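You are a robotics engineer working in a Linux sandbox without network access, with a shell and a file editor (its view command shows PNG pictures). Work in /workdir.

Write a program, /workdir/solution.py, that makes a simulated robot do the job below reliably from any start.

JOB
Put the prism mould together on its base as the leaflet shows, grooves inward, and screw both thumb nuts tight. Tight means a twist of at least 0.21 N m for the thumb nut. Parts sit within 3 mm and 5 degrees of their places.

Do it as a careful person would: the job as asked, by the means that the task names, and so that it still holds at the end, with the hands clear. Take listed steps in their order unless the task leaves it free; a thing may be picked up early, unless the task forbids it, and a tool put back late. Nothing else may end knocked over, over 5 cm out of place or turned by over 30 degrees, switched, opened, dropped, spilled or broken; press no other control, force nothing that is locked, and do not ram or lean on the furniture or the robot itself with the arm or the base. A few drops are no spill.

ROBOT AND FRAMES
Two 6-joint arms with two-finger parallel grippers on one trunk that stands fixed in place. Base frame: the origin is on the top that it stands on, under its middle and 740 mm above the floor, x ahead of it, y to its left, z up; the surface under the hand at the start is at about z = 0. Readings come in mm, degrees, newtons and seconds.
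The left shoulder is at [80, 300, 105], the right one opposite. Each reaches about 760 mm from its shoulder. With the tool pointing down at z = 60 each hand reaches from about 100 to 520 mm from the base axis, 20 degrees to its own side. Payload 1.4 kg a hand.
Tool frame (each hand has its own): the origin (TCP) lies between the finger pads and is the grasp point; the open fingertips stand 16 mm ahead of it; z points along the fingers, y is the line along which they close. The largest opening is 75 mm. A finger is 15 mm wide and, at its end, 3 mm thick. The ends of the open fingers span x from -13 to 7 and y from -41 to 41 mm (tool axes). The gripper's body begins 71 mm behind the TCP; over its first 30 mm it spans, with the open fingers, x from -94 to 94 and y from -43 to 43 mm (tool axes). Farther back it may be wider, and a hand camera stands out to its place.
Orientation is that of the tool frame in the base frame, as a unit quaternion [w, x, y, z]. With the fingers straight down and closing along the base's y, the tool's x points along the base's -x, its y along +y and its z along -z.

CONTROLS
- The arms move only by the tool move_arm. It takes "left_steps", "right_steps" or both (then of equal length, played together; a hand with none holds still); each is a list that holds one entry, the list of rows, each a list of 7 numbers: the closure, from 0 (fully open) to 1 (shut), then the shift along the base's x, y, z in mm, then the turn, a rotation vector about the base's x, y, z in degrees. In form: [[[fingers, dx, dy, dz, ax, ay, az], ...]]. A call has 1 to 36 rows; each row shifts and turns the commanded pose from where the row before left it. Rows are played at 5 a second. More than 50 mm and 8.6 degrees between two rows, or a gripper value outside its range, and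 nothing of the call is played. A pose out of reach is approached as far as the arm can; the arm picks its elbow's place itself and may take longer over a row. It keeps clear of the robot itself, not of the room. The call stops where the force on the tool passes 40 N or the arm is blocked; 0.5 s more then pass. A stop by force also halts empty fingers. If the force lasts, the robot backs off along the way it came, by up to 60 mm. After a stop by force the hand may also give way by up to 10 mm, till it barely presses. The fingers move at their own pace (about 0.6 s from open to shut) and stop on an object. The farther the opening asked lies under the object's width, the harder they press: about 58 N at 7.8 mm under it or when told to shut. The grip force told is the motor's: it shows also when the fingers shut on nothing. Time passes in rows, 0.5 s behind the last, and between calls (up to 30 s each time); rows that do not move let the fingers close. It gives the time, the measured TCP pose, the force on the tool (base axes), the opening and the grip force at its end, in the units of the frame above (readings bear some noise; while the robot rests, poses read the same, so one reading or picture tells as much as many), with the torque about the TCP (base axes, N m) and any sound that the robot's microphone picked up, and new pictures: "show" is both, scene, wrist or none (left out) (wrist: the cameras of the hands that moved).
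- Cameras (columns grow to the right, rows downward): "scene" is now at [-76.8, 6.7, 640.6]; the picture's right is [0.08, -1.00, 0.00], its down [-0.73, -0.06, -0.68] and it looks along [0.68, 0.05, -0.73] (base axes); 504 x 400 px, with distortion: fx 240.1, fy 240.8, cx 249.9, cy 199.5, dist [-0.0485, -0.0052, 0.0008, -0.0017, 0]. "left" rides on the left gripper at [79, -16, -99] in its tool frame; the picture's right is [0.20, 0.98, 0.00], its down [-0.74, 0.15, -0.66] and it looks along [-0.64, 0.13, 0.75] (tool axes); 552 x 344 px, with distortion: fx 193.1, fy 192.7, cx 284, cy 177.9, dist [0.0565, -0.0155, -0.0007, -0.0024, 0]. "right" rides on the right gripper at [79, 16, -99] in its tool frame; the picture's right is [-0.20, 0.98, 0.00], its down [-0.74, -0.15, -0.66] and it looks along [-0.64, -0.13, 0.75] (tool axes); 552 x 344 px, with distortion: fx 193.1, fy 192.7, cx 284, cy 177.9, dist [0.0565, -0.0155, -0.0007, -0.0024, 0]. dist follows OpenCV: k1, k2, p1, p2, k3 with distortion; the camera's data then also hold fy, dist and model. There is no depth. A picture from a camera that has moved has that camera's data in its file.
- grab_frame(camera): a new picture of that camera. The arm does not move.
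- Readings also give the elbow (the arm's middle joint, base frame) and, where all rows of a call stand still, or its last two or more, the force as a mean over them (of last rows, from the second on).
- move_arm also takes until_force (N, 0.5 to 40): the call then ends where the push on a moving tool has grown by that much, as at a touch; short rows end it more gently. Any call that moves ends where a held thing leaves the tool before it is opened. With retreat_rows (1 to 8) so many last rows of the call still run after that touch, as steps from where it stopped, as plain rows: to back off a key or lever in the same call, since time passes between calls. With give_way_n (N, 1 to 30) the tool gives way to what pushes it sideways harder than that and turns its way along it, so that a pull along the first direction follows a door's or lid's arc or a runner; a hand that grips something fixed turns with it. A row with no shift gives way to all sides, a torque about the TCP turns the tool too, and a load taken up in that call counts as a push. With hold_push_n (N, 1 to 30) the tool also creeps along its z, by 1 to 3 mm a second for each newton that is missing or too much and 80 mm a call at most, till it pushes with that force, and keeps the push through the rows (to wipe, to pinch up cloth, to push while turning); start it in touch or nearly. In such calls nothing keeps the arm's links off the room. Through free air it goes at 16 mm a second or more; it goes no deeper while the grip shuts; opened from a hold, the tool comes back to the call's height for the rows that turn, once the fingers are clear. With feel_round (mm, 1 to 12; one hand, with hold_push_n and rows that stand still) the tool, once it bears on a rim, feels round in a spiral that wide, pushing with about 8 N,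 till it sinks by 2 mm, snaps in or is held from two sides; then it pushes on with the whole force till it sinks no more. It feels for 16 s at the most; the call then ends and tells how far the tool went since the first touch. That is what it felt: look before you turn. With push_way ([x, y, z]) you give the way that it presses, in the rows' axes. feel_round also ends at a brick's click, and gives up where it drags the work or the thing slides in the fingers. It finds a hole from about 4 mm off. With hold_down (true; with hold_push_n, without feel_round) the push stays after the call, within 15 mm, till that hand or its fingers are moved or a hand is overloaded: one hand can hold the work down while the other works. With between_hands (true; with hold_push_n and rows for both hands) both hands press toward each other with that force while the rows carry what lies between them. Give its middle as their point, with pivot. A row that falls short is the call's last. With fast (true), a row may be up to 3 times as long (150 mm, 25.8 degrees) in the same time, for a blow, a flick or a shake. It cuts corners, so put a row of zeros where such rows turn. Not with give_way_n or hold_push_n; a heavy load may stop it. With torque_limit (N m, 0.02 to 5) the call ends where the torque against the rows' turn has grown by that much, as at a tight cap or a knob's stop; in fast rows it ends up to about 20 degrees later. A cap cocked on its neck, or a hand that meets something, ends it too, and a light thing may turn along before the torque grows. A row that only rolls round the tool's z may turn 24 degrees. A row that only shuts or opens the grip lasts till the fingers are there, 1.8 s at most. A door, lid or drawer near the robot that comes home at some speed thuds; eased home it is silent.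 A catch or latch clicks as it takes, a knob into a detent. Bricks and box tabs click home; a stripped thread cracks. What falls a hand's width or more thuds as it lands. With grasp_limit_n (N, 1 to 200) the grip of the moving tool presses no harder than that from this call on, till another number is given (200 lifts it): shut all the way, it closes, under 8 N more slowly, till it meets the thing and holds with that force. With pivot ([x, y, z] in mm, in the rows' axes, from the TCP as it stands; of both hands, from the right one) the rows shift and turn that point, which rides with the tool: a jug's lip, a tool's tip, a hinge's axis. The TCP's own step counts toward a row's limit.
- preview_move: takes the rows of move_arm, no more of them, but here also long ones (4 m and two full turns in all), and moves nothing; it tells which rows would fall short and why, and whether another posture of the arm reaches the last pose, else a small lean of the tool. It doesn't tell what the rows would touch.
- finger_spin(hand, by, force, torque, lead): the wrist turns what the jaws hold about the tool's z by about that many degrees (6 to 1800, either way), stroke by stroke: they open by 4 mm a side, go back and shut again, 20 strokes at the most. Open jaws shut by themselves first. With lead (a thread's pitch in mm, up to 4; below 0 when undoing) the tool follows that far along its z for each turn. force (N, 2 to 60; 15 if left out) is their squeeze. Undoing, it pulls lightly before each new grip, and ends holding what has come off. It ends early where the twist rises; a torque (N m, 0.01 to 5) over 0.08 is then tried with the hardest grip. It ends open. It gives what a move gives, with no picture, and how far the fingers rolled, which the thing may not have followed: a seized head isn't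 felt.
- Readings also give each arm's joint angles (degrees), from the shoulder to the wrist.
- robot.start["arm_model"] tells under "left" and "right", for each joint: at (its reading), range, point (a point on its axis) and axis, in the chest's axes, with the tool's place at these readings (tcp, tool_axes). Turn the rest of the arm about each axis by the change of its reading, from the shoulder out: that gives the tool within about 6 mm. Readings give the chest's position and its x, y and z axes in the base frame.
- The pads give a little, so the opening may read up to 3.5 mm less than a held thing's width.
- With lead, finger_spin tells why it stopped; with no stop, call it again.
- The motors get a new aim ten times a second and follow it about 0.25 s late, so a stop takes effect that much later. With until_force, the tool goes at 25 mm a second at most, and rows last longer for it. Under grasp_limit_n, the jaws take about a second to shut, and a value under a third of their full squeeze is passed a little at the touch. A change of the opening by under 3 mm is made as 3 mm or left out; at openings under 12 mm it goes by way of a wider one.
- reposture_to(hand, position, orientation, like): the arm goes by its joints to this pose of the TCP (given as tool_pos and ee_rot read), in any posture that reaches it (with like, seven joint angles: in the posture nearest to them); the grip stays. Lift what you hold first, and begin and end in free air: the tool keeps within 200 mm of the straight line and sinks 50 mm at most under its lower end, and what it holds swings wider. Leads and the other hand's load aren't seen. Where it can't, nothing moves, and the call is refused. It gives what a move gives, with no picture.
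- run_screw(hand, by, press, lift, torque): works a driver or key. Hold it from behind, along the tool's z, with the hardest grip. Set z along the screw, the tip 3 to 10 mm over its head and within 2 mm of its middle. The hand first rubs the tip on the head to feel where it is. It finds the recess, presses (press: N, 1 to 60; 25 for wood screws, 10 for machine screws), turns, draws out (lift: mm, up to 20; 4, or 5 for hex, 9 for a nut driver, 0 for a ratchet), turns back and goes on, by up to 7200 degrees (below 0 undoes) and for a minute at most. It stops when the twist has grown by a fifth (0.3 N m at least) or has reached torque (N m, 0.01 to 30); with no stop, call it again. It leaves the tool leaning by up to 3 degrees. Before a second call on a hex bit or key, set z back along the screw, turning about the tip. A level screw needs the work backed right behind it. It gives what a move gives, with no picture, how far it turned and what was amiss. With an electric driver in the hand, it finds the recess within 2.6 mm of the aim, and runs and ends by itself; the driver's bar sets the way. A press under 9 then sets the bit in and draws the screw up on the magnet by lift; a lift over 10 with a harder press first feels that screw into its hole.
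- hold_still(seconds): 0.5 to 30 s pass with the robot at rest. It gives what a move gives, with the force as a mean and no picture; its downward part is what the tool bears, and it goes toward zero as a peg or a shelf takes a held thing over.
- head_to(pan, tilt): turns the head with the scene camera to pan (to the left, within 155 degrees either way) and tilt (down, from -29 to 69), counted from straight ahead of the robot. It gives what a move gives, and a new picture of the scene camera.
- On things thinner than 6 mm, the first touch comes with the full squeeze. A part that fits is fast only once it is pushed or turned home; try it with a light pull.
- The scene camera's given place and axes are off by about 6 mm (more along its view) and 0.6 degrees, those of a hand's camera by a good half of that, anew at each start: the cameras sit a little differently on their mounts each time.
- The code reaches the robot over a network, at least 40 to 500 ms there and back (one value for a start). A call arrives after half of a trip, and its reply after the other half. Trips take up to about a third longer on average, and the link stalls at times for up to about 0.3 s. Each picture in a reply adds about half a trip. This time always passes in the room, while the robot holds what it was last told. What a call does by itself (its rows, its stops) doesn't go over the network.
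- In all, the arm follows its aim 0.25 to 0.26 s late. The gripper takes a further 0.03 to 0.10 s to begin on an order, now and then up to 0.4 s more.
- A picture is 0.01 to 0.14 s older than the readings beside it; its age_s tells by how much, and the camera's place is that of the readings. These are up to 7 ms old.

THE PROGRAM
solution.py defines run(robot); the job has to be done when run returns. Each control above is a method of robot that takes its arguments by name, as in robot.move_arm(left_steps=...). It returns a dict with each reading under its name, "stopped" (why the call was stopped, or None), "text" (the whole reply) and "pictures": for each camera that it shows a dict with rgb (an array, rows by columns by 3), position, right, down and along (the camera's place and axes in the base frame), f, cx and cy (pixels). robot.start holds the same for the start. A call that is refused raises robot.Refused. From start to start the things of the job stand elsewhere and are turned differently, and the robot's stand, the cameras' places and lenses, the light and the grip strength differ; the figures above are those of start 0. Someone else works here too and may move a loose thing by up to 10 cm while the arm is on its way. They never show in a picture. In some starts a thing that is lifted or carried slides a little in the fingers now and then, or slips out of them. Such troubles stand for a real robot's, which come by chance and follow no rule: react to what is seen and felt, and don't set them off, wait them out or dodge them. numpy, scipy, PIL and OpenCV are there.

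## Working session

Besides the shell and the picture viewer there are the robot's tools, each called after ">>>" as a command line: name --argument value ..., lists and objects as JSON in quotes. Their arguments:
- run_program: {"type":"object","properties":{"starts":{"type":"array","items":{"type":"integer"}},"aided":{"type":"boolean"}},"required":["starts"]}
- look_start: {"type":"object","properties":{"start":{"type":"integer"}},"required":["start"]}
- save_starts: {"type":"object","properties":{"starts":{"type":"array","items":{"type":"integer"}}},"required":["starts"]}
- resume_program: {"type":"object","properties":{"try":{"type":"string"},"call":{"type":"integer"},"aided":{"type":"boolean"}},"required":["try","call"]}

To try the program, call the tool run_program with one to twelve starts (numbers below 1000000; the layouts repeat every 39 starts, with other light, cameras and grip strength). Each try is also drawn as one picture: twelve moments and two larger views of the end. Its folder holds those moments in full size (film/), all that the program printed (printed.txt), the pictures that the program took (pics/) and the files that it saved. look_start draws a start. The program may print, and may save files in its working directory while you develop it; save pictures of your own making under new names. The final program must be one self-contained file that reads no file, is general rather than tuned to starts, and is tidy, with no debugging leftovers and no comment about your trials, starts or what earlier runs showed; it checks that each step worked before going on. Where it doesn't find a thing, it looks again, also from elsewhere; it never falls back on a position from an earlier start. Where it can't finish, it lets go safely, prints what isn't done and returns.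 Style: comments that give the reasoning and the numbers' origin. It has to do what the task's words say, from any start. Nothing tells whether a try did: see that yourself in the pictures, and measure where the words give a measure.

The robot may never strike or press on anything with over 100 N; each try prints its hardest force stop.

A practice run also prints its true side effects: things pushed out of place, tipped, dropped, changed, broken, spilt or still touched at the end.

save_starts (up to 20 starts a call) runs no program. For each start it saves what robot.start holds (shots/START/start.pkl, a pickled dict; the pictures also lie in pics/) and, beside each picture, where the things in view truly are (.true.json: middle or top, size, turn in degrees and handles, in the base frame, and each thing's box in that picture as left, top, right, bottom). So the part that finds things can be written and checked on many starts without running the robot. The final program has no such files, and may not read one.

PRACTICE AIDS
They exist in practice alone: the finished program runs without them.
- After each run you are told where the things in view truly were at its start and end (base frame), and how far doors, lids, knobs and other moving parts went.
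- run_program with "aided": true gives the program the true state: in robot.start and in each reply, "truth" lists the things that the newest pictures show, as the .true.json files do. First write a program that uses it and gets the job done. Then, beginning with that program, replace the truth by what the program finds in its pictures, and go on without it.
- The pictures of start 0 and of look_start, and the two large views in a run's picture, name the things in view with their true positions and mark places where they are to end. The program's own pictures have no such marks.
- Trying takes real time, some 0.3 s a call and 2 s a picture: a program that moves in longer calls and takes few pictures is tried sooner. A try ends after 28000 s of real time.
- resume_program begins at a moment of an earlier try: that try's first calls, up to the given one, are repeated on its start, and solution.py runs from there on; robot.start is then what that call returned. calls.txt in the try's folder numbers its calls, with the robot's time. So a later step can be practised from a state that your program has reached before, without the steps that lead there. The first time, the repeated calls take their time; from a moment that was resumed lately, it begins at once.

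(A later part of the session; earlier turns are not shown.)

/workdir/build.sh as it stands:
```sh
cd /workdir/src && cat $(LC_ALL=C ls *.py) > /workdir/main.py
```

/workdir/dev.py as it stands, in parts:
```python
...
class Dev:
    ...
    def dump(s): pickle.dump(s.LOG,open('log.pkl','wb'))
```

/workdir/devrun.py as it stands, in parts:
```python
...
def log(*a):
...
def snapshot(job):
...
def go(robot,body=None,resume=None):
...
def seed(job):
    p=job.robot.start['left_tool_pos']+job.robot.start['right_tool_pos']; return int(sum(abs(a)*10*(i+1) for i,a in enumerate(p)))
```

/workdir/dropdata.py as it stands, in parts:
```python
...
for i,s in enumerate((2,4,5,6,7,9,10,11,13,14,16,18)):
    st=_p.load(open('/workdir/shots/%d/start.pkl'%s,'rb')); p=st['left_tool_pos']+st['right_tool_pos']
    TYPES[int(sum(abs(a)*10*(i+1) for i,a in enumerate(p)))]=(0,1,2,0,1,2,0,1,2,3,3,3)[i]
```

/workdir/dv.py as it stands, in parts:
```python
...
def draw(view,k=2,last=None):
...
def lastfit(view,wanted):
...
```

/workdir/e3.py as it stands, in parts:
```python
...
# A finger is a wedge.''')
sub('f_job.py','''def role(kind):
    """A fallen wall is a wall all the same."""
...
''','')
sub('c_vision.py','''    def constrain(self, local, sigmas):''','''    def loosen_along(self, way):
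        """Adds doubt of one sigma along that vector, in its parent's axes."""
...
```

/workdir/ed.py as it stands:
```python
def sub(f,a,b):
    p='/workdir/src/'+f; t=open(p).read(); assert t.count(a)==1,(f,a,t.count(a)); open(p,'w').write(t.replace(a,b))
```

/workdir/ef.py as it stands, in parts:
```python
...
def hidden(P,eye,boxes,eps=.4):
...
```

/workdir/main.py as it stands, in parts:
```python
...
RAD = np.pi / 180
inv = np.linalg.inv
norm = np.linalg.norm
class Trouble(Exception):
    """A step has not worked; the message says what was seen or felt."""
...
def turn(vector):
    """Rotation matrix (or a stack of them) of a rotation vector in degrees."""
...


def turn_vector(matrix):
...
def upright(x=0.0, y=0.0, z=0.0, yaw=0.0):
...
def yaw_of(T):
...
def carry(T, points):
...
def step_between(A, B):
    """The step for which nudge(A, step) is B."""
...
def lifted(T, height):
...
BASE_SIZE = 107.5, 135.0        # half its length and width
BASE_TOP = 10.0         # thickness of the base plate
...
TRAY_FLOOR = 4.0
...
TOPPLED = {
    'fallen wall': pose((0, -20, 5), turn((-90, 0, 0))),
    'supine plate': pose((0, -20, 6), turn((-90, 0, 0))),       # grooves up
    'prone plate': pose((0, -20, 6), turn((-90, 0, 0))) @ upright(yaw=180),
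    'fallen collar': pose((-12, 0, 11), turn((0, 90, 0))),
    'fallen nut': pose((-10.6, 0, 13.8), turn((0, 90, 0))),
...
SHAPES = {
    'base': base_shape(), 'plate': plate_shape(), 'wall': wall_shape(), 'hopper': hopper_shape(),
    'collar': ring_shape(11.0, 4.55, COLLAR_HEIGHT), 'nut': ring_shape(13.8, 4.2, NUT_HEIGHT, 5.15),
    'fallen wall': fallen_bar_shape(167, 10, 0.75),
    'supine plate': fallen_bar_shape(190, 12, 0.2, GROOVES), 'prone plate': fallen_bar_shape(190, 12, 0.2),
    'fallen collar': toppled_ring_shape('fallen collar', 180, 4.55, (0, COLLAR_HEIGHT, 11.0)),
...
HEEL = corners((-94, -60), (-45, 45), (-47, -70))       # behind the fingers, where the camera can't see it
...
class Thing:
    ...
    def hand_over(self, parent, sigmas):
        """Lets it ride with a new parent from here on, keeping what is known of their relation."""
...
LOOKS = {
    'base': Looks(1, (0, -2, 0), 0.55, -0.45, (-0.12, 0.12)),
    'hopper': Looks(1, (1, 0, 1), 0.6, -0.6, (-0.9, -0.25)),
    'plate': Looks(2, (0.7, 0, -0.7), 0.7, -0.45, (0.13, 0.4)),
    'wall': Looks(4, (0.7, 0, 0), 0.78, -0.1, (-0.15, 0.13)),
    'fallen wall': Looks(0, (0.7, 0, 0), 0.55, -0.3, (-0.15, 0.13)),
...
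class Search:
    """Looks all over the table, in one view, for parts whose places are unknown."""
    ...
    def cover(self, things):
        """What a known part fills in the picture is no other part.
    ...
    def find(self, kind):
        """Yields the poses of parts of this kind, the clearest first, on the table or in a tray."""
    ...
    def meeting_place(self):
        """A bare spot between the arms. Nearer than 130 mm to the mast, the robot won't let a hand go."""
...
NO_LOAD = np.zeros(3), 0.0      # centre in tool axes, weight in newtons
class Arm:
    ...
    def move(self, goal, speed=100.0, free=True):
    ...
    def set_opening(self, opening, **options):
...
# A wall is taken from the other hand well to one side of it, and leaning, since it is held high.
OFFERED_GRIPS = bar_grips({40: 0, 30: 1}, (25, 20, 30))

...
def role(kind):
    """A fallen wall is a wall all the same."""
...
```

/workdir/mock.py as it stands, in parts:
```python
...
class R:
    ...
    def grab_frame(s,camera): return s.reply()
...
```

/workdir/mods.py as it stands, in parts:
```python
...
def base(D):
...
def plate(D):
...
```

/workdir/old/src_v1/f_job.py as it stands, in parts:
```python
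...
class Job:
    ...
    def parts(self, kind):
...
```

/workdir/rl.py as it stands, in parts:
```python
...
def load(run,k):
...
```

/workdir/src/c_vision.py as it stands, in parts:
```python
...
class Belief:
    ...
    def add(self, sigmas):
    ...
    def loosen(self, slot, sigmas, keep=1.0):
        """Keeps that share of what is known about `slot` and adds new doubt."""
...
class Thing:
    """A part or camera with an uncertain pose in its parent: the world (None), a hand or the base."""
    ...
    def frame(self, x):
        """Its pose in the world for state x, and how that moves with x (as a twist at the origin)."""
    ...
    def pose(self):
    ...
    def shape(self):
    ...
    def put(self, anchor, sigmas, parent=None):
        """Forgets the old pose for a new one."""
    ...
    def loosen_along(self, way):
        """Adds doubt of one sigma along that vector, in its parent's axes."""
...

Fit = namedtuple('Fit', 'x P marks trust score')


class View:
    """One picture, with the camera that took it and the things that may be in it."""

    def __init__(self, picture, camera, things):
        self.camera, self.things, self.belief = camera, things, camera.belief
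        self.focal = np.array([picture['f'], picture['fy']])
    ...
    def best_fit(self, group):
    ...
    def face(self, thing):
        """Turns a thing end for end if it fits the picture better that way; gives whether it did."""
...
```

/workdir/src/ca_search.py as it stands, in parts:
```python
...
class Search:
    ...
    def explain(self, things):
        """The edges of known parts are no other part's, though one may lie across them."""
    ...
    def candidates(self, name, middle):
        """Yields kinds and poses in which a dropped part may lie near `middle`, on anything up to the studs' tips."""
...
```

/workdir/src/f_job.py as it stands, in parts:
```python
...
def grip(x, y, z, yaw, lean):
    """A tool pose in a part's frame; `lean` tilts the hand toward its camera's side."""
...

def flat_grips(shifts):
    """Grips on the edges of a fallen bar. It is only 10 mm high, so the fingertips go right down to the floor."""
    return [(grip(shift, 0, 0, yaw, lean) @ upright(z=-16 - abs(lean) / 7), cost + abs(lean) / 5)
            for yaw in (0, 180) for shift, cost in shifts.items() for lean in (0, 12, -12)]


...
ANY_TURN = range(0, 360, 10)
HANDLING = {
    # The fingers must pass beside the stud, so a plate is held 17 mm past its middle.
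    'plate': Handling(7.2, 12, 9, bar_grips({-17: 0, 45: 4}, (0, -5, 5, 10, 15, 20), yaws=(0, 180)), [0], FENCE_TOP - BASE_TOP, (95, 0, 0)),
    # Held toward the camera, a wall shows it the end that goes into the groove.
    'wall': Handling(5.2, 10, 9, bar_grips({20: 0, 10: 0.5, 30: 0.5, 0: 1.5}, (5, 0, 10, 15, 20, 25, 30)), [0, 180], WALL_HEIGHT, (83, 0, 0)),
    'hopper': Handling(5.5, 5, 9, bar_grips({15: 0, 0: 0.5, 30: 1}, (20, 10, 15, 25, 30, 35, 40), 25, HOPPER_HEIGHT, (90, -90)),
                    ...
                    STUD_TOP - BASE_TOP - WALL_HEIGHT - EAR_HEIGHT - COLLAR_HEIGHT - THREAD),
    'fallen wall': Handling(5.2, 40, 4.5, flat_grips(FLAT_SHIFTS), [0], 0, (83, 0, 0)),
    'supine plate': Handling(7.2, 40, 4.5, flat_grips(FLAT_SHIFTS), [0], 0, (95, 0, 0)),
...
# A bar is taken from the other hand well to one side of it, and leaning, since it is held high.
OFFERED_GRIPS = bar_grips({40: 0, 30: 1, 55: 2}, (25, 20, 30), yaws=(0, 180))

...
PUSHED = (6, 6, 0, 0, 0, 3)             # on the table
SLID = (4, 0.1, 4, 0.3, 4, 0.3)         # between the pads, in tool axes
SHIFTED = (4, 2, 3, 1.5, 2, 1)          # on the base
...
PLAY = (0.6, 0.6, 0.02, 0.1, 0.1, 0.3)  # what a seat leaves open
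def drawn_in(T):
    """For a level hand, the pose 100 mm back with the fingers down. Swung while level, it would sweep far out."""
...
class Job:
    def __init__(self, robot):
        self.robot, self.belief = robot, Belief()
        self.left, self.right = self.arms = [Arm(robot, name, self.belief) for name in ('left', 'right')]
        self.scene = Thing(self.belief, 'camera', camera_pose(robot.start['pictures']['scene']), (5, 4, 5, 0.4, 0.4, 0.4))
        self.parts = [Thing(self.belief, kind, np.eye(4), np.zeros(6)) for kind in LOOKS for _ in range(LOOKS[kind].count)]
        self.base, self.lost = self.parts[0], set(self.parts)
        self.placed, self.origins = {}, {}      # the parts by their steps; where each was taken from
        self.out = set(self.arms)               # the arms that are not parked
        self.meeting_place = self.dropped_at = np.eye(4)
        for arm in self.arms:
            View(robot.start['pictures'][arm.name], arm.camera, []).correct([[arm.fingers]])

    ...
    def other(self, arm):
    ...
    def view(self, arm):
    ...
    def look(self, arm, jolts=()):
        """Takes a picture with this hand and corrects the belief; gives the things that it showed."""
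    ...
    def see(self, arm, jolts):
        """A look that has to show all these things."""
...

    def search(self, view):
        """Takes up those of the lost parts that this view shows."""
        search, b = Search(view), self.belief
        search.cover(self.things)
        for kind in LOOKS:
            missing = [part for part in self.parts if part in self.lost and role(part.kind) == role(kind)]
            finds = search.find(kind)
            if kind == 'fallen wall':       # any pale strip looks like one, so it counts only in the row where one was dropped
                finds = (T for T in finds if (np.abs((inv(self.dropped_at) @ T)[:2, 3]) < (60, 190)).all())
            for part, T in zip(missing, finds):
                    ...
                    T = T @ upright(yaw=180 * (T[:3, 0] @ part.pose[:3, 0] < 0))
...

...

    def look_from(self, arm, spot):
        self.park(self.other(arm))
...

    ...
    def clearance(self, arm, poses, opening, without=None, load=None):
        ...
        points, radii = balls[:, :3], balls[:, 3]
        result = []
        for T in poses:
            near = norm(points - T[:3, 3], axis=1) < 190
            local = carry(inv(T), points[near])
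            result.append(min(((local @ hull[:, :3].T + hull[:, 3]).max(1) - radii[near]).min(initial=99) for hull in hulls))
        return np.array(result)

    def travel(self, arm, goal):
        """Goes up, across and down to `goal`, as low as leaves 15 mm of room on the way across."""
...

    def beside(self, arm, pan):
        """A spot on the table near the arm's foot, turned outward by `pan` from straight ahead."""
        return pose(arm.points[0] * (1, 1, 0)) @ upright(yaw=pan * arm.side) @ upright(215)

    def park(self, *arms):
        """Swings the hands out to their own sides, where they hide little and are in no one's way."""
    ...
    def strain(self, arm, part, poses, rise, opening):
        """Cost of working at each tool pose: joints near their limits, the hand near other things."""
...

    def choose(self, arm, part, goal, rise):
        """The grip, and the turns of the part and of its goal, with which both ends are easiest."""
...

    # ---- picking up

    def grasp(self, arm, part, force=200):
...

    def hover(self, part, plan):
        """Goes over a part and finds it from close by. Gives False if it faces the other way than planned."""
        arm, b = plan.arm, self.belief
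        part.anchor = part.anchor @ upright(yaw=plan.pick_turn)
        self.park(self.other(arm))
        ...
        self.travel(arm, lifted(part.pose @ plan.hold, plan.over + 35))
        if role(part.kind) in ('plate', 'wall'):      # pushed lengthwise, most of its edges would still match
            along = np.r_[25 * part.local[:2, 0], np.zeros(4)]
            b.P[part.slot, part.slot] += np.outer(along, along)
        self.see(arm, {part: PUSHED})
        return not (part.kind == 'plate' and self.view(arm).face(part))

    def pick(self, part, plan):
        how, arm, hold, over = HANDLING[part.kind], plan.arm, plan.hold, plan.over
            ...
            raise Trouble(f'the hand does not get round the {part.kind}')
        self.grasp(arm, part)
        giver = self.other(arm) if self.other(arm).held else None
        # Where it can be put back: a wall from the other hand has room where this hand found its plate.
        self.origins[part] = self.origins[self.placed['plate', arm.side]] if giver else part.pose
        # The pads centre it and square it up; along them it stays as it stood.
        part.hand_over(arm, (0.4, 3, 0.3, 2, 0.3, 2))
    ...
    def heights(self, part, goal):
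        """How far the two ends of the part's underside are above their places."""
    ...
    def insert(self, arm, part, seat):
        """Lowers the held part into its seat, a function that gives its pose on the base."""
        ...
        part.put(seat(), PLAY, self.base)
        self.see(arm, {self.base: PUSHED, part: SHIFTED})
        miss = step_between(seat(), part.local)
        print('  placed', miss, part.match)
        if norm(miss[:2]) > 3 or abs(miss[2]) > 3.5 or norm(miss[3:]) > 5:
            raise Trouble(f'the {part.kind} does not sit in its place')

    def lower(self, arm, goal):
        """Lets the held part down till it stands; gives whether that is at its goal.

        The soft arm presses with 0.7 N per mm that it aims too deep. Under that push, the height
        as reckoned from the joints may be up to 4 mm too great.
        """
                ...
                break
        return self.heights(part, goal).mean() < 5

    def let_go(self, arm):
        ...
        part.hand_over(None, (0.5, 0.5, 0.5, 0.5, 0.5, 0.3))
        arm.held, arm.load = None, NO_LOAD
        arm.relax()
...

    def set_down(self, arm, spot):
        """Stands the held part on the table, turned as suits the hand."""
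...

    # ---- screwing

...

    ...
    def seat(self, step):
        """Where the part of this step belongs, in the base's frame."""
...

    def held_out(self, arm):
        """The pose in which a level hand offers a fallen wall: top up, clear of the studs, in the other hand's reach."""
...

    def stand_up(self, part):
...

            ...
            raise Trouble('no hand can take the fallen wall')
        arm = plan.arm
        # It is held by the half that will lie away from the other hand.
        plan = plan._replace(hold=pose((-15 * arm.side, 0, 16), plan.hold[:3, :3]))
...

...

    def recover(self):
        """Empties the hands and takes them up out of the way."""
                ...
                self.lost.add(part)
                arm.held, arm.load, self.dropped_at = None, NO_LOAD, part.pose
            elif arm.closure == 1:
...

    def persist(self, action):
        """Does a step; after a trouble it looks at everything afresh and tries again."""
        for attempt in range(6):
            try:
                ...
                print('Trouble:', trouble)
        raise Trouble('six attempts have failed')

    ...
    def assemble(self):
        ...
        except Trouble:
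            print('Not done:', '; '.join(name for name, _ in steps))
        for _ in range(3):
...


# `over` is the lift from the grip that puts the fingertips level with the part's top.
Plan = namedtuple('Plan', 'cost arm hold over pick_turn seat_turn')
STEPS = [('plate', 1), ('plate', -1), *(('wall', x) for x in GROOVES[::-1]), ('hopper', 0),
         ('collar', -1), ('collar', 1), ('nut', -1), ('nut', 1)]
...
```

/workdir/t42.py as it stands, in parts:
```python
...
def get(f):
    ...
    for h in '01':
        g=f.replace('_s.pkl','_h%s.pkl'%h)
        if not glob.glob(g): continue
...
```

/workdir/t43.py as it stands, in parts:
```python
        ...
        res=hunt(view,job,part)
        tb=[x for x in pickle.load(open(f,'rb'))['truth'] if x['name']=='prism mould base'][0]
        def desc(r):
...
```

```bash
cd /workdir; cat > e4.py <<'E'
from ed import sub
import re
F='f_job.py'
sub(F,'''def flat_grips(shifts):
    """Grips on the edges of a fallen bar. It is only 10 mm high, so the fingertips go right down to the floor."""
    return [(grip(shift, 0, 0, yaw, lean) @ upright(z=-16 - abs(lean) / 7), cost + abs(lean) / 5)
            for yaw in (0, 180) for shift, cost in shifts.items() for lean in (0, 12, -12)]
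''','''def flat_grips(side):
    """Grips on the edges of a fallen bar, by the half that will lie away from the other hand.

    It is only 10 mm high, so the fingertips go right down to the floor.
    """
    return [(grip(-shift * side, 0, 16 + abs(lean) / 7, yaw, lean), (shift - 15 + abs(lean)) / 5)
            for yaw in (0, 180) for shift in (15, 35) for lean in (0, 12, -12)]
''')
t=open('src/'+F).read().replace('flat_grips(FLAT_SHIFTS)','None'); open('src/'+F,'w').write(t)
sub(F,"{40: 0, 30: 1, 55: 2}","{40: 0, 30: 1}")
sub(F,'''        self.base, self.lost = self.parts[0], set(self.parts)
''','''        self.base, self.lost = self.parts[0], set(self.parts)
        self.doubtful = set()                   # parts that may have been dropped or knocked over
        self.probe = Thing(self.belief, None, np.eye(4), np.zeros(6))       # stands in for one of them in trial fits
        self.failures = []                      # the parts that could not be picked up, with the grips tried
''')
sub(F,"self.meeting_place = self.dropped_at = np.eye(4)","self.meeting_place = np.eye(4)")
t=open('src/'+F).read()
a=t.index('    def search(self, view):'); b=t.index('    def look_from(self')
t=t[:a]+'''    def take_up(self, view, part, T, depth, tilt):
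        """Takes a part that has been found at T as known, with that much doubt about its height and tilt."""
        b = self.belief
        self.lost.discard(part)
        view.things = self.things
        part.put(T, (4, 4, 0, 0, 0, 2))
        if part.kind == 'plate':
            view.face(part)
        # Fitted from a wide doubt, its place gets tied to the camera's error.
        b.loosen(part.slot, (15, 15, depth, tilt, tilt, 0))
        b.x, b.P = view.fit([part], b.x, (2.5, 2))[:2]
        b.loosen(part.slot, (1.5, 1.5, depth / 5, tilt / 2, tilt / 2, 0.7))
        print('found', part.kind, part.pose[:3, 3], round(yaw_of(part.pose), 1), 'tilt', turn_vector(part.pose[:3, :3] @ turn((0, 0, -yaw_of(part.pose))))[:2])

    def search(self, view):
        """Takes up those of the lost parts that this view shows standing upright."""
        search = Search(view)
        search.cover(self.things)
        for kind in LOOKS:
            missing = [part for part in self.parts if part in self.lost and role(part.kind) == kind]
            finds = list(itertools.islice(search.find(kind), len(missing)))
            moves = np.reshape([norm((T - part.pose)[:2, 3]) for T in finds for part in missing], (len(finds), len(missing)))
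            for i, j in zip(*linear_sum_assignment(np.sqrt(moves))):        # most parts are where they were
                T, part = finds[i], missing[j]
                if part is self.base:       # it looks the same both ways round, but the parts on it are counted from one end
                    T = T @ upright(yaw=180 * (T[:3, 0] @ part.pose[:3, 0] < 0))
                elif self.base not in self.lost and (np.abs((inv(self.base.pose) @ T)[:2, 3]) < BASE_SIZE).all():
                    T = lifted(T, BASE_TOP - T[2, 3])
                part.kind = kind
                self.take_up(view, part, T, 0.02 if part is self.base else 0.3, 0.01)
                search.cover(self.things)
        return search

    def hunt(self, view, part):
        """Tries every way in which a part may lie under the hand; gives whether one of them shows."""
        name, probe, eye = role(part.kind), self.probe, view.camera.pose[:3, 3]
        others = [thing for thing in self.things if thing is not part]
        search, view.things = Search(view), others
        search.cover([thing for thing in others if role(thing.kind) == name])
        search.explain(others)
        tilt, best = 0.5 if name in RINGS else 4, (0, None, None)
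        if part not in self.lost:       # what is believed already has a head start
            view.things = [*others, part]
            best = (1.15 * merit(view.best_fit([part])), None, None)
        view.things = [*others, probe]
        for probe.kind, T in search.candidates(name, view.camera.parent.pose[:2, 3]):
            probe.put(T, (2, 2, 2, tilt, tilt, 12 if probe.kind in ('fallen collar', 'fallen nut') else 2))
            probe.loosen_along((T[:3, 3] - eye) * 12 / (eye[2] - T[2, 3]))
            fit = view.best_fit([probe])
            if merit(fit) > best[0]:
                best = merit(fit), probe.kind, view.camera.pose @ inv(view.camera.frame(fit.x)[0]) @ probe.frame(fit.x)[0]
        score, kind, T = best
        print('hunt', name, round(score, 1), kind)
        if kind in TOPPLED and name not in RINGS:
            # A bar doesn't swap ends as it falls. A wall's ends are alike, but its top falls away from where it stood.
            was, now = part.pose @ TOPPLED.get(part.kind, np.eye(4)), T @ TOPPLED[kind]
            if (now[:3, 2] @ (T - was)[:3, 3] if part.kind == 'wall' else now[:3, 0] @ was[:3, 0]) < 0:
                T = T @ upright(yaw=180)
        if kind:
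            part.kind = kind
            self.take_up(view, part, T, 12, tilt)
        return score > 0

    def examine(self, part):
        """Looks down on where a part is thought to be, till it shows in the middle of a picture."""
        for pan in (0, 0, 60, -60):
            spot = part.pose[:2, 3]
            arm = min(self.arms, key=lambda arm: norm(spot - arm.points[0, :2]))
            x, y = spot - arm.points[0, :2]
            reach = np.clip(np.hypot(x, y), 160, 370)
            self.look_from(arm, pose(arm.points[0] * (1, 1, 0)) @ upright(yaw=np.arctan2(y, x) / RAD) @ upright(reach, yaw=pan * arm.side))
            self.look(arm)
            if self.hunt(self.view(arm), part) and norm(part.pose[:2, 3] - spot) < 40:
                return

    def survey(self):
        """Finds all loose parts afresh, with the arms out of the way; the hands look for what stays hidden."""
        self.park(*self.arms)
        loose = {part for part in self.things if part.parent is None}
        self.lost |= loose
        picture = self.robot.grab_frame(camera='scene')['pictures']['scene']
        self.meeting_place = self.search(View(picture, self.scene, self.things)).meeting_place()
        self.doubtful |= loose & self.lost - {self.base}
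        for arm in self.arms:
            if self.base not in self.lost:      # the base's known shape shows how far the arm's readings are off
                self.look_from(arm, self.base.pose @ upright(-50, 60 * arm.side))
                self.see(arm, {self.base: PUSHED})
        for part in self.parts:
            if part in self.doubtful:
                self.examine(part)
        for pan, arm in itertools.product((0, -60, 45), self.arms):
            missing = [part for part in self.parts if part in self.lost]
            if missing:
                self.look_from(arm, self.beside(arm, pan))
                self.look(arm)
                self.search(self.view(arm))
                for part in missing:
                    if part in self.doubtful and (part not in self.lost or self.hunt(self.view(arm), part)):
                        self.examine(part)
        if self.base in self.lost:
            raise Trouble('the base is not to be seen')

'''+t[b:]
open('src/'+F,'w').write(t)
sub('c_vision.py','''Fit = namedtuple('Fit', 'x P marks trust score')
''','''Fit = namedtuple('Fit', 'x P marks trust score')


def merit(fit):
    """How well a fit shows that the thing is there at all. True fits match 75 to 90 % of the edges, chance up to 70."""
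    surplus = (fit.trust - 0.5).sum()
    return surplus if len(fit.trust) >= 25 and (fit.trust.mean() > 0.72 or surplus > 50) else 0.0
''')
sub(F,'''        result = []
        for T in poses:
            near = norm(points - T[:3, 3], axis=1) < 190
            local = carry(inv(T), points[near])
            result.append(min(((local @ hull[:, :3].T + hull[:, 3]).max(1) - radii[near]).min(initial=99) for hull in hulls))
''','''        result = []
        for T in poses:
            near = norm(points - T[:3, 3], axis=1) < 190
            local = carry(inv(T), points[near])
            gaps = [((local @ hull[:, :3].T + hull[:, 3]).max(1) - radii[near]).min(initial=99) for hull in hulls]
            result.append(min(*gaps, carry(T, np.vstack([housing, HEEL]))[:, 2].min() - TRAY_FLOOR))
''')
t=open('src/'+F).read()
a=t.index('    def choose(self'); b=t.index('    # ---- picking up')
t=t[:a]+'''    def choose(self, arm, part, goal=None, rise=0, grips=None):
        """The grip, and the turns of the part and of its goal, with which both ends are easiest."""
        how = HANDLING[part.kind]
        holds, own_costs = zip(*grips or (OFFERED_GRIPS if part.parent in self.arms else how.grips))
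        costs = np.zeros((2, len(holds), len(how.turns)))
        for cost, T, up, spare in zip(costs, (part.pose, goal), (55, rise), (how.spare, 3)):
            if T is not None:
                poses = [T @ upright(yaw=yaw) @ hold for hold in holds for yaw in how.turns]
                cost.flat = self.strain(arm, part, poses, up, how.width + 2 * spare)
        total = costs.min(2).sum(0) + own_costs + [4 * self.failures.count((part, arm, k)) for k in range(len(holds))]
        k = total.argmin()
        print('choose', arm.name, part.kind, k, costs[0][k].min(), costs[1][k].min())
        over = part.shape.boxes[:, 1, 2].max() - holds[k][2, 3] + 16
        return Plan(total[k], arm, k, holds[k], over, *(how.turns[cost[k].argmin()] for cost in costs))

    def easiest(self, part, plans):
        plan = min(plans, key=lambda plan: plan.cost)
        if plan.cost > 60:
            self.failures.append((part, None, None))
            raise Trouble(f'no hand can take the {part.kind}')
        return plan

'''+t[b:]
open('src/'+F,'w').write(t)
sub(F,"'cost arm hold over pick_turn seat_turn'","'cost arm number hold over pick_turn seat_turn'")
sub(F,'''        arm, b = plan.arm, self.belief
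''','''        arm = plan.arm
''')
sub(F,'''        if role(part.kind) in ('plate', 'wall'):      # pushed lengthwise, most of its edges would still match
            along = np.r_[25 * part.local[:2, 0], np.zeros(4)]
            b.P[part.slot, part.slot] += np.outer(along, along)
''','''        if role(part.kind) in ('plate', 'wall'):      # pushed lengthwise, most of its edges would still match
            part.loosen_along(25 * part.local[:3, 0])
''')
sub(F,'''        self.see(arm, {part: PUSHED})
        arm.move(part.pose @ hold, speed=50)
''','''        self.see(arm, {part: PUSHED})
        self.failures.append((part, arm, plan.number))      # till the fingers have it
        arm.move(part.pose @ hold, speed=50)
''')
sub(F,'''        self.grasp(arm, part)
        giver = self.other(arm) if self.other(arm).held else None
        # Where it can be put back: a wall from the other hand has room where this hand found its plate.
        self.origins[part] = self.origins[self.placed['plate', arm.side]] if giver else part.pose
''','''        self.grasp(arm, part)
        self.failures.pop()
        giver = self.other(arm) if self.other(arm).held else None
        self.origins[part] = self.stand_for(arm, part) if giver else part.pose
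''')
sub(F,"return self.heights(part, goal).mean() < 5","return self.heights(part, goal).mean() < 8")
sub(F,'''        The soft arm presses with 0.7 N per mm that it aims too deep. Under that push, the height
        as reckoned from the joints may be up to 4 mm too great.''','''        The soft arm presses with 0.7 N per mm that it aims too deep. Under that push, the height
        as reckoned from the joints may be up to 6 mm too great; the look after letting go tells better.''')
sub(F,'''        self.see(arm, {self.base: PUSHED, part: SHIFTED})
        miss = step_between(seat(), part.local)
        print('  placed', miss, part.match)
        if norm(miss[:2]) > 3 or abs(miss[2]) > 3.5 or norm(miss[3:]) > 5:
            raise Trouble(f'the {part.kind} does not sit in its place')
''','''        self.see(arm, {self.base: PUSHED, part: SHIFTED})
        print('  placed', step_between(seat(), part.local), part.match)
''')
t=open('src/'+F).read()
a=t.index('    def set_down(self'); b=t.index('    # ---- screwing')
t=t[:a]+'''    def set_down(self, arm, spot, tips=(0,)):
        """Puts the held part down, turned as suits the hand, and tipped about its y by the most that it can."""
        part, ways = arm.held, []
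        for yaw, tip in itertools.product(ANY_TURN if role(part.kind) in RINGS else HANDLING[part.kind].turns, tips):
            T = pose(rotation=turn((0, -tip, 0)))
            ways.append((spot @ upright(z=-carry(T, part.shape.point)[:, 2].min() * bool(tip), yaw=yaw) @ T, -tip / 4))
        goals, gains = zip(*ways)
        goal = goals[np.argmin(self.strain(arm, part, [self.over(arm, T, 0) for T in goals], 30, arm.opening + 8) + gains)]
        print('  set down', turn_vector(turn((0, 0, -yaw_of(goal))) @ goal[:3, :3]))
        self.park(self.other(arm))
        self.travel(arm, self.over(arm, goal, 25))
        self.look(arm, {part: SLID})
        arm.move(self.over(arm, goal, 6), speed=40)
        self.lower(arm, goal)
        self.let_go(arm)
        part.put(upright(*part.pose[:2, 3], spot[2, 3], yaw_of(part.pose)), (2, 2, 0.02, 0.01, 0.01, 1))

'''+t[b:]
a=t.index('    def held_out(self'); b=t.index('    def recover(self')
t=t[:a]+'''    def sits(self, part, step):
        """Whether the part is in the place of this step, within the task's 3 mm and 5 degrees (as far as can be seen)."""
        misses = [step_between(self.base.pose @ self.seat(step) @ upright(yaw=yaw), part.pose) for yaw in HANDLING[step[0]].turns]
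        return part.kind == step[0] and any(norm(m[:2]) < 3 and abs(m[2]) < 3.5 and norm(m[3:5]) < 5 > abs(m[5]) for m in misses)

    def held_out(self, arm):
        """The pose in which a level hand offers a fallen bar: top up, clear of the studs, in the other hand's reach."""
        spot = np.array([260, -70 * arm.side, 163])
        x, y, _ = spot - arm.points[0]
        return upright(*spot, np.arctan2(y, x) / RAD - 90) @ pose(rotation=turn((90, 0, 0)))

    def stand_for(self, arm, part):
        """Where a hand can stand a bar that it has from the other one.

        A wall has room where that hand found its plate. A plate goes across the empty base, beside the studs,
        from where a quarter turn either way takes it to a seat.
        """
        if part.kind == 'wall':
            return self.origins[self.placed['plate', arm.side]]
        spot = self.base.pose @ upright(-30, -25 * len(self.placed), BASE_TOP, 90)
        return spot @ upright(yaw=180 * (spot[1, 0] * arm.side * (part.pose[:3, 0] @ arm.pose[:3, 0]) < 0))

    def stand_up(self, part):
        """Lifts a fallen bar by its edges and holds it out upright; gives the hand that is to take it.

        No hand can set it down that way, as one finger is then beneath it.
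        """
        plan = self.easiest(part, [self.choose(arm, part, self.held_out(arm), grips=flat_grips(arm.side)) for arm in self.arms])
        arm = plan.arm
        self.hover(part, plan)
        self.pick(part, plan)
        level = self.over(arm, self.held_out(arm), 0)
        self.travel(arm, drawn_in(level))
        arm.move(level)
        self.look(arm, {part: SLID})
        lying, part.kind = TOPPLED[part.kind], role(part.kind)
        self.origins[part] = self.origins[part] @ lying
        part.put(part.local @ lying, (3, 3, 3, 2, 2, 2), arm)
        return self.other(arm)

    def turn_over(self, part):
        """Takes a toppled ring with the hand leaning one way, and lets it go leaning the other.

        A collar falls on its foot from 48 degrees on, a nut from 55, an upturned nut on its side from 66.
        """
        plan = self.easiest(part, [self.choose(arm, part) for arm in self.arms])
        self.hover(part, plan)
        self.pick(part, plan)
        self.set_down(plan.arm, self.meeting_place, (0, 40, 55, 62, 70, 76))
        self.lost.add(part)
        self.examine(part)
        if part in self.lost:
            raise Trouble(f'the {role(part.kind)} is not where it was put down')

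    def fetch(self, part, step):
        """Picks up the part with a hand that can also put it in for this step; gives the plan."""
        kind, _ = step
        goal, rise, arms = self.base.pose @ self.seat(step), HANDLING[kind].entry + 12, self.arms
        for _ in range(7):
            if part.kind != kind and kind in RINGS:
                self.turn_over(part)
            elif part.kind != kind:
                arms = [self.stand_up(part)]
            elif kind == 'plate' and part.parent in self.arms:      # held as it is offered, it would not pass the stud
                plan = self.easiest(part, [self.choose(arms[0], part)])
                if self.hover(part, plan):
                    self.pick(part, plan)
                    self.set_down(plan.arm, self.origins[part])
                    arms = self.arms
            else:
                plans = [self.choose(arm, part, goal, rise) for arm in arms]
                if kind in RINGS and min(plans).cost > 12 and norm((part.pose - self.meeting_place)[:2, 3]) > 30:
                    # Neither hand reaches both the part and its seat, so it is passed on by way of the table.
                    plan = self.easiest(part, [self.choose(arm, part, self.meeting_place, 30) for arm in arms])
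                    self.hover(part, plan)
                    self.pick(part, plan)
                    self.set_down(plan.arm, self.meeting_place)
                    continue
                plan = self.easiest(part, plans)
                if self.hover(part, plan):
                    self.pick(part, plan)
                    return plan
        raise Trouble(f'the {kind} does not get into a hand')

    def select(self, step):
        """The part to take next.

        What lies on the base or on other things goes first. A fallen one goes last, when its neighbours
        are out of the fingers' way, and so does one that can't be picked up for now.
        """
        loose = [part for part in self.things if role(part.kind) == step[0] and part not in self.placed.values()]
        if not loose:
            raise Trouble(f'no {step[0]} is to be seen')
        goal, failed = self.base.pose @ self.seat(step), [part for part, *_ in self.failures]
        return min(loose, key=lambda part: (failed.count(part) // 2, part.pose[2, 3] < BASE_TOP - 2.5,
                                            part.kind in TOPPLED, norm((part.pose - goal)[:2, 3])))

    def place(self, step):
        print('STEP', step)
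        part = self.select(step)
        self.doubtful.add(part)
        if self.sits(part, step):       # it has dropped into its place
            part.put(self.seat(step), PLAY, self.base)
        else:
            plan = self.fetch(part, step)
            self.insert(plan.arm, part, lambda: self.seat(step) @ upright(yaw=plan.seat_turn))
            if not self.sits(part, step):
                raise Trouble(f'the {part.kind} does not sit in its place')
        self.doubtful.remove(part)
        self.placed[step] = part

'''+t[b:]
open('src/'+F,'w').write(t)
sub(F,"arm.held, arm.load, self.dropped_at = None, NO_LOAD, part.pose","arm.held, arm.load = None, NO_LOAD")
sub(F,"min(plans).cost > 12","min(plan.cost for plan in plans) > 12")
sub(F,"for attempt in range(6):","for attempt in range(8):")
sub(F,"six attempts","eight attempts")
E
python e4.py; sh build.sh; python -m pyflakes main.py 2>/dev/null | head; grep -n "STOOD\|dropped_at" main.py
```

```text
(no output)
```

```bash
cd /workdir; python - <<'E'
from ed import sub
F='f_job.py'
sub(F,"upright(-30, -25 * len","upright(-45, -25 * len")
sub(F,"self.set_down(plan.arm, self.meeting_place, (0, 40, 55, 62, 70, 76))","self.set_down(plan.arm, self.meeting_place, (0, 40, 55, 62, 70, 76) if abs(plan.hold[1, 1]) > 0.9 else [0])")
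sub(F,'''        for part in self.parts:
            if part in self.doubtful:
                self.examine(part)
''','''        for part in self.parts:
            if part in self.doubtful and self.base not in self.lost:
                self.examine(part)
''')
sub(F,'''                    if part in self.doubtful and (part not in self.lost or self.hunt(self.view(arm), part)):
                        self.examine(part)
''','''                    if part in self.doubtful and self.base not in self.lost:
                        if part not in self.lost or self.hunt(self.view(arm), part):
                            self.examine(part)
''')
E
sh build.sh; (python mock.py 19; tail -3 /tmp/m/dev.txt; grep -c STEP /tmp/m/dev.txt) &
cat > t44.py <<'E'
from t42 import *
for run,f,k,t in D:
    if k not in sys.argv[1].split(','): continue
    for h in sys.argv[2]:
        g=f.replace('_s.pkl','_h%s.pkl'%h)
        if not glob.glob(g): continue
        d,job,arm,view,part=get(g); t0=time.time()
        job.probe=Thing(job.belief,None,np.eye(4),np.zeros(6))
        ok=job.hunt(view,part)
        tb=[x for x in pickle.load(open(f,'rb'))['truth'] if x['name']=='prism mould base'][0]
        own=part.pose@TOPPLED.get(part.kind,np.eye(4)); c=carry(own,(0,0,SHAPES[k].boxes[:,1,2].max()/2)); e=c-job.base.pose[:3,3]-(np.array(t['centre'])-tb['centre']*np.array([1,1,0]))
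        print(run[9:],f[-7:-6],h,k,'z%d t%d'%(t['centre'][2],t['tilt']),'|',*((part.kind,e.round(),'t%.0f'%(np.arccos(own[2,2].clip(-1,1))/RAD),np.sqrt(np.diag(job.belief.P)[part.slot]).round(1)) if ok else ['none']),'%.0fs'%(time.time()-t0))
E
export OMP_NUM_THREADS=1 OPENBLAS_NUM_THREADS=1; python t44.py plate,wall,hopper,nut,collar 0; wait
```

```text
   TEXT 467 move_arm ['']
   TEXT 468 move_arm ['']
real s 21.073999166488647 cpu 23.28223509
11
start2 1 0 plate z16 t90 | prone plate [-0.  0.  1.] t89 [4.1 3.8 3.1 2.9 2.4 1. ] 5s
start2 2 0 plate z10 t90 | supine plate [-1.  2.  1.] t86 [3.8 3.3 2.5 2.1 2.6 0.8] 6s
start2 3 0 hopper z97 t12 | hopper [ 1.  1. -0.] t12 [3.9 3.4 2.4 2.  2.  0.8] 3s
start2 4 0 collar z16 t0 | collar [-2.  1.  3.] t0 [3.6 3.3 2.7 0.5 0.5 1.9] 3s
start2 5 0 collar z20 t90 | fallen collar [ 0.  1. -2.] t90 [3.6 3.3 2.8 0.5 0.6 1. ] 3s
start2 6 0 nut z12 t180 | upturned nut [-1.  1.  2.] t179 [3.6 3.4 2.6 0.5 0.5 1.8] 6s
start2 7 0 nut z18 t0 | nut [0. 1. 0.] t0 [3.6 3.4 2.6 0.5 0.5 1.8] 5s
start4 1 0 wall z18 t90 | fallen wall [-0. -0.  6.] t90 [3.6 3.5 3.  3.8 2.9 0.9] 3s
start4 2 0 wall z50 t15 | wall [-1. -1.  3.] t6 [4.1 3.8 6.6 2.3 2.4 0.9] 4s
start5 1 0 wall z15 t71 | fallen wall [ 0.  0. -1.] t80 [3.5 3.4 3.  3.8 2.4 0.8] 4s
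start5 2 0 wall z24 t0 | wall [1. 3. 1.] t1 [3.9 3.6 2.6 2.6 2.2 1. ] 4s
start5 4 0 nut z98 t0 | nut [-1.  0. -1.] t0 [2.4 2.2 2.5 0.5 0.5 1.8] 5s
start6 1 0 plate z21 t104 | prone plate [-1. -0.  1.] t102 [3.6 3.5 3.1 2.5 2.4 0.9] 4s
start6 2 0 plate z24 t0 | plate [2. 0. 1.] t1 [3.7 3.3 2.5 2.  2.  0.8] 5s
start6 3 0 hopper z34 t4 | hopper [0. 1. 0.] t4 [3.6 3.4 2.4 2.  2.  0.8] 2s
start6 4 0 collar z49 t3 | collar [-1. -0.  4.] t2 [3.5 3.4 2.7 0.5 0.5 2. ] 3s
start6 5 0 collar z16 t0 | collar [-4. -0.  3.] t0 [3.6 3.3 2.9 0.5 0.5 2. ] 2s
start6 6 0 nut z12 t0 | nut [-1.  1.  1.] t0 [3.9 3.6 3.  0.5 0.5 2. ] 4s
start6 7 0 nut z12 t0 | nut [-2. -1.  0.] t1 [3.7 3.4 2.8 0.5 0.5 1.9] 4s
start7 1 0 wall z18 t91 | fallen wall [-1. -1.  7.] t89 [3.6 3.4 3.1 3.5 3.6 0.9] 3s
start7 2 0 wall z55 t90 | none 4s
start7 3 0 hopper z22 t3 | hopper [-2. -2. -1.] t3 [3.7 3.5 2.5 2.  2.  0.8] 2s
start9 1 0 wall z28 t3 | wall [ 0. -0. -1.] t6 [4.1 3.7 4.9 3.1 2.9 0.9] 3s
start9 2 0 wall z9 t90 | fallen wall [-4.  2.  4.] t90 [3.9 3.5 3.  2.4 2.7 0.8] 5s
start9 3 0 hopper z64 t0 | hopper [ 1. -1. -0.] t0 [3.4 3.3 2.4 2.  2.  0.8] 3s
start9 4 0 collar z16 t0 | collar [1. 0. 2.] t0 [3.5 3.3 2.7 0.5 0.5 2. ] 3s
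start10 1 0 plate z14 t91 | supine plate [ 1. -0.  2.] t88 [3.6 3.3 3.  2.4 2.6 0.9] 4s
start10 2 0 plate z30 t0 | plate [ 1. -1. -1.] t4 [3.6 4.2 2.6 4.2 2.1 0.8] 4s
start10 3 0 hopper z71 t22 | hopper [2. 4. 2.] t19 [3.4 3.3 2.4 2.  2.  0.8] 2s
start10 4 0 collar z16 t0 | collar [1. 1. 4.] t1 [3.5 3.3 2.8 0.5 0.5 2. ] 3s
start11 1 0 wall z5 t90 | fallen wall [-184. -132.   13.] t89 [15.6  9.6  9.9  4.5  2.8  1.9] 4s
start11 2 0 wall z30 t0 | wall [11. -2. -2.] t1 [3.1 3.1 7.9 2.3 2.1 0.8] 4s
start11 3 0 wall z16 t90 | fallen wall [ 1.  1. -2.] t81 [3.1 3.  2.9 3.1 2.4 0.8] 3s
start11 4 0 hopper z22 t3 | hopper [-2. -2. -1.] t3 [3.3 3.1 2.5 2.  2.  0.8] 2s
start13 1 0 wall z55 t90 | fallen wall [ 1.  0. -2.] t91 [3.6 3.5 3.1 3.4 2.2 0.8] 4s
start13 2 0 wall z20 t92 | fallen wall [ 2. -3. -1.] t91 [3.9 4.3 3.7 3.4 3.4 0.9] 4s
start13 3 0 hopper z24 t3 | hopper [-0. -0.  0.] t3 [3.6 3.5 2.4 2.  2.  0.8] 2s
start13 4 0 nut z13 t90 | fallen nut [-0. -1.  1.] t90 [3.5 3.3 3.  0.6 0.5 1. ] 5s
start13 5 0 collar z22 t0 | collar [-1. -0.  2.] t0 [3.5 3.3 3.  0.5 0.5 2. ] 3s
start14 1 0 collar z90 t0 | collar [-1. -1.  2.] t0 [3.4 3.3 2.6 0.5 0.5 2. ] 3s
start14 2 0 collar z12 t0 | collar [-0. -0.  1.] t0 [2.3 2.3 2.7 0.5 0.5 1.9] 3s
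start14 3 0 nut z98 t0 | nut [ 1.  0. -0.] t1 [2.3 2.4 2.5 0.5 0.5 1.8] 6s
start14 4 0 nut z12 t0 | nut [ 1. -1. -2.] t1 [3.  2.4 2.9 0.5 0.5 1.9] 6s
start16 1 0 collar z20 t90 | fallen collar [ 2.  1. -3.] t90 [3.2 2.9 3.6 0.6 0.5 1.2] 3s
start16 2 0 nut z8 t0 | nut [ 1.  0. -3.] t1 [2.9 2.7 2.7 0.5 0.5 1.8] 6s
start16 3 0 nut z8 t0 | nut [132. -76.  -2.] t1 [2.8 2.7 2.7 0.5 0.5 1.8] 6s
start18 1 0 collar z16 t0 | collar [-2.  0.  2.] t0 [3.1 3.  2.7 0.5 0.5 1.9] 3s
start18 2 0 nut z12 t0 | nut [ 1.  0. -3.] t1 [3.3 3.  2.7 0.5 0.5 1.8] 6s
start18 3 0 nut z12 t0 | nut [-0.  1. -2.] t1 [3.5 3.1 2.8 0.5 0.5 1.8] 6s
```

```bash
cd /workdir; python - <<'E'
from ed import sub
F='f_job.py'
t=open('src/'+F).read()
a=t.index('    def examine(self'); b=t.index('    def survey(self')
t=t[:a]+'''    def examine(self, part):
        """Looks down from up to three sides on where a part is thought to be. A find counts if it shows mid-picture."""
        kind, last, lost = part.kind, part.pose, part in self.lost
        for pan in (0, 60, -60):
            for _ in range(3):
                spot = part.pose[:2, 3]
                arm = min(self.arms, key=lambda arm: norm(spot - arm.points[0, :2]))
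                x, y = spot - arm.points[0, :2]
                self.look_from(arm, self.beside(arm, np.arctan2(y, x) / RAD * arm.side, np.clip(np.hypot(x, y), 160, 370))
                               @ upright(yaw=pan * arm.side))
                self.look(arm)
                if not self.hunt(self.view(arm), part):
                    break
                if norm(part.pose[:2, 3] - spot) < 45:
                    return
            part.kind = kind
            part.put(last, (4, 4, 0.3, 0.01, 0.01, 2))
            if lost:
                self.lost.add(part)

'''+t[b:]
open('src/'+F,'w').write(t)
sub(F,'''    def beside(self, arm, pan):''','''    def beside(self, arm, pan, distance=215):''')
sub(F,'''@ upright(215)''','''@ upright(distance)''')
sub(F,'''np.arctan2(y, x) / RAD * arm.side, np.clip''','''np.arctan2(y, x) / RAD * arm.side, np.clip''')
E
sh build.sh
cat > droptest.py <<'E'
from devrun import *
import main,random
def truthline(job,k): return [(t['centre'],t.get('yaw'),t.get('tilt')) for t in job.robot.truth or [] if t['name'].split()[-1]==k]
_hunt=Job.hunt; C=[0]
def hunt(job,view,part):
    C[0]+=1
    pickle.dump(dict(job=snapshot(job),arm=view.camera.parent.name,rgb=cv2.imencode('.png',view.rgb)[1],focal=view.focal,centre=view.centre,dist=view.dist,truth=job.robot.truth,part=job.parts.index(part)),open('looks/hunt%d.pkl'%C[0],'wb'))
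    r=_hunt(job,view,part); view.last=lastfit(view,[part]); cv2.imwrite('looks/hunt%d.jpg'%C[0],draw(view,2)[...,::-1],[1,90])
    log('   HUNT',C[0],r,truthline(job,role(part.kind))); return r
Job.hunt=hunt
def dropping(job,step,rows):
    first=[True]
    def act():
        if first.pop() if first else False:
            _ins=job.insert
            def ins(*a): DROP[0]=rows; return _ins(*a)
            if rows<0: DROP[0]=4
            else: job.insert=ins
            try: job.place(step)
            finally: DROP[0]=None; job.__dict__.pop('insert',None)
        else: job.place(step)
    job.persist(act); builtins.print('done',step,'c%d'%job.robot.n)
def tumble(job,step,rng):
    part=job.select(step); job.doubtful.add(part); plan=min((job.choose(a,part) for a in job.arms),key=lambda p:p.cost); arm=plan.arm
    job.hover(part,plan); job.pick(part,plan)
    spot=job.beside(arm,rng.uniform(-45,-20),rng.uniform(190,230))@upright(yaw=rng.uniform(-80,80))
    T=spot@grip(0,0,62,0,0); job.travel(arm,T); arm.move(spot@grip(0,0,62,0,62)); arm.set_opening(50); arm.set_opening(0)
    def act():
        if arm.opening<5 and arm.held: raise Trouble('tumbled')
        p=job.select(step); job.doubtful.add(p); job.fetch(p,step); job.recover(); job.placed[step]=p; p.hand_over(job.base,np.zeros(6)); job.doubtful.discard(p)
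    job.persist(act); builtins.print('done',step,'c%d'%job.robot.n)
def body(job):
    rng=random.Random(seed(job)+SEED); typ=TYPES.get(seed(job),seed(job)%3); log('TYPE',typ,seed(job))
    P=lambda s: job.persist(partial(job.place,s)); D=lambda s: dropping(job,s,rng.randint(2,28)); S=STEPS
    try:
        if typ==0: D(S[0]); D(S[1]); D(S[2])
        if typ==1: P(S[0]); P(S[1]); D(S[2]); D(S[3]); D(S[4]); D(S[5])
        if typ==2:
            job.survey()
            for s in (S[7],S[9],S[8],S[10]): tumble(job,s,rng)
        if typ==3:
            for s in S[:6]: P(s)
            for s in S[6:10]: D(s)
    except Trouble as e: log('Not done',e)
    job.recover(); job.park(*job.arms)
TYPES={}; SEED=0
def assign(d):
    for s,t in d.items():
        st=pickle.load(open('/workdir/shots/%d/start.pkl'%s,'rb')); p=st['left_tool_pos']+st['right_tool_pos']
        TYPES[int(sum(abs(a)*10*(i+1) for i,a in enumerate(p)))]=t
E
cat > solution.py <<'E'
import sys; sys.path.insert(0,'/workdir')
import devrun, droptest
droptest.assign({2:0,4:0,5:0,6:0,7:1,9:1,10:1,11:1,13:2,14:2,16:2,18:2})
def run(robot): devrun.go(robot,droptest.body)
E
python -c "import solution"
```

```text
(no output)
```

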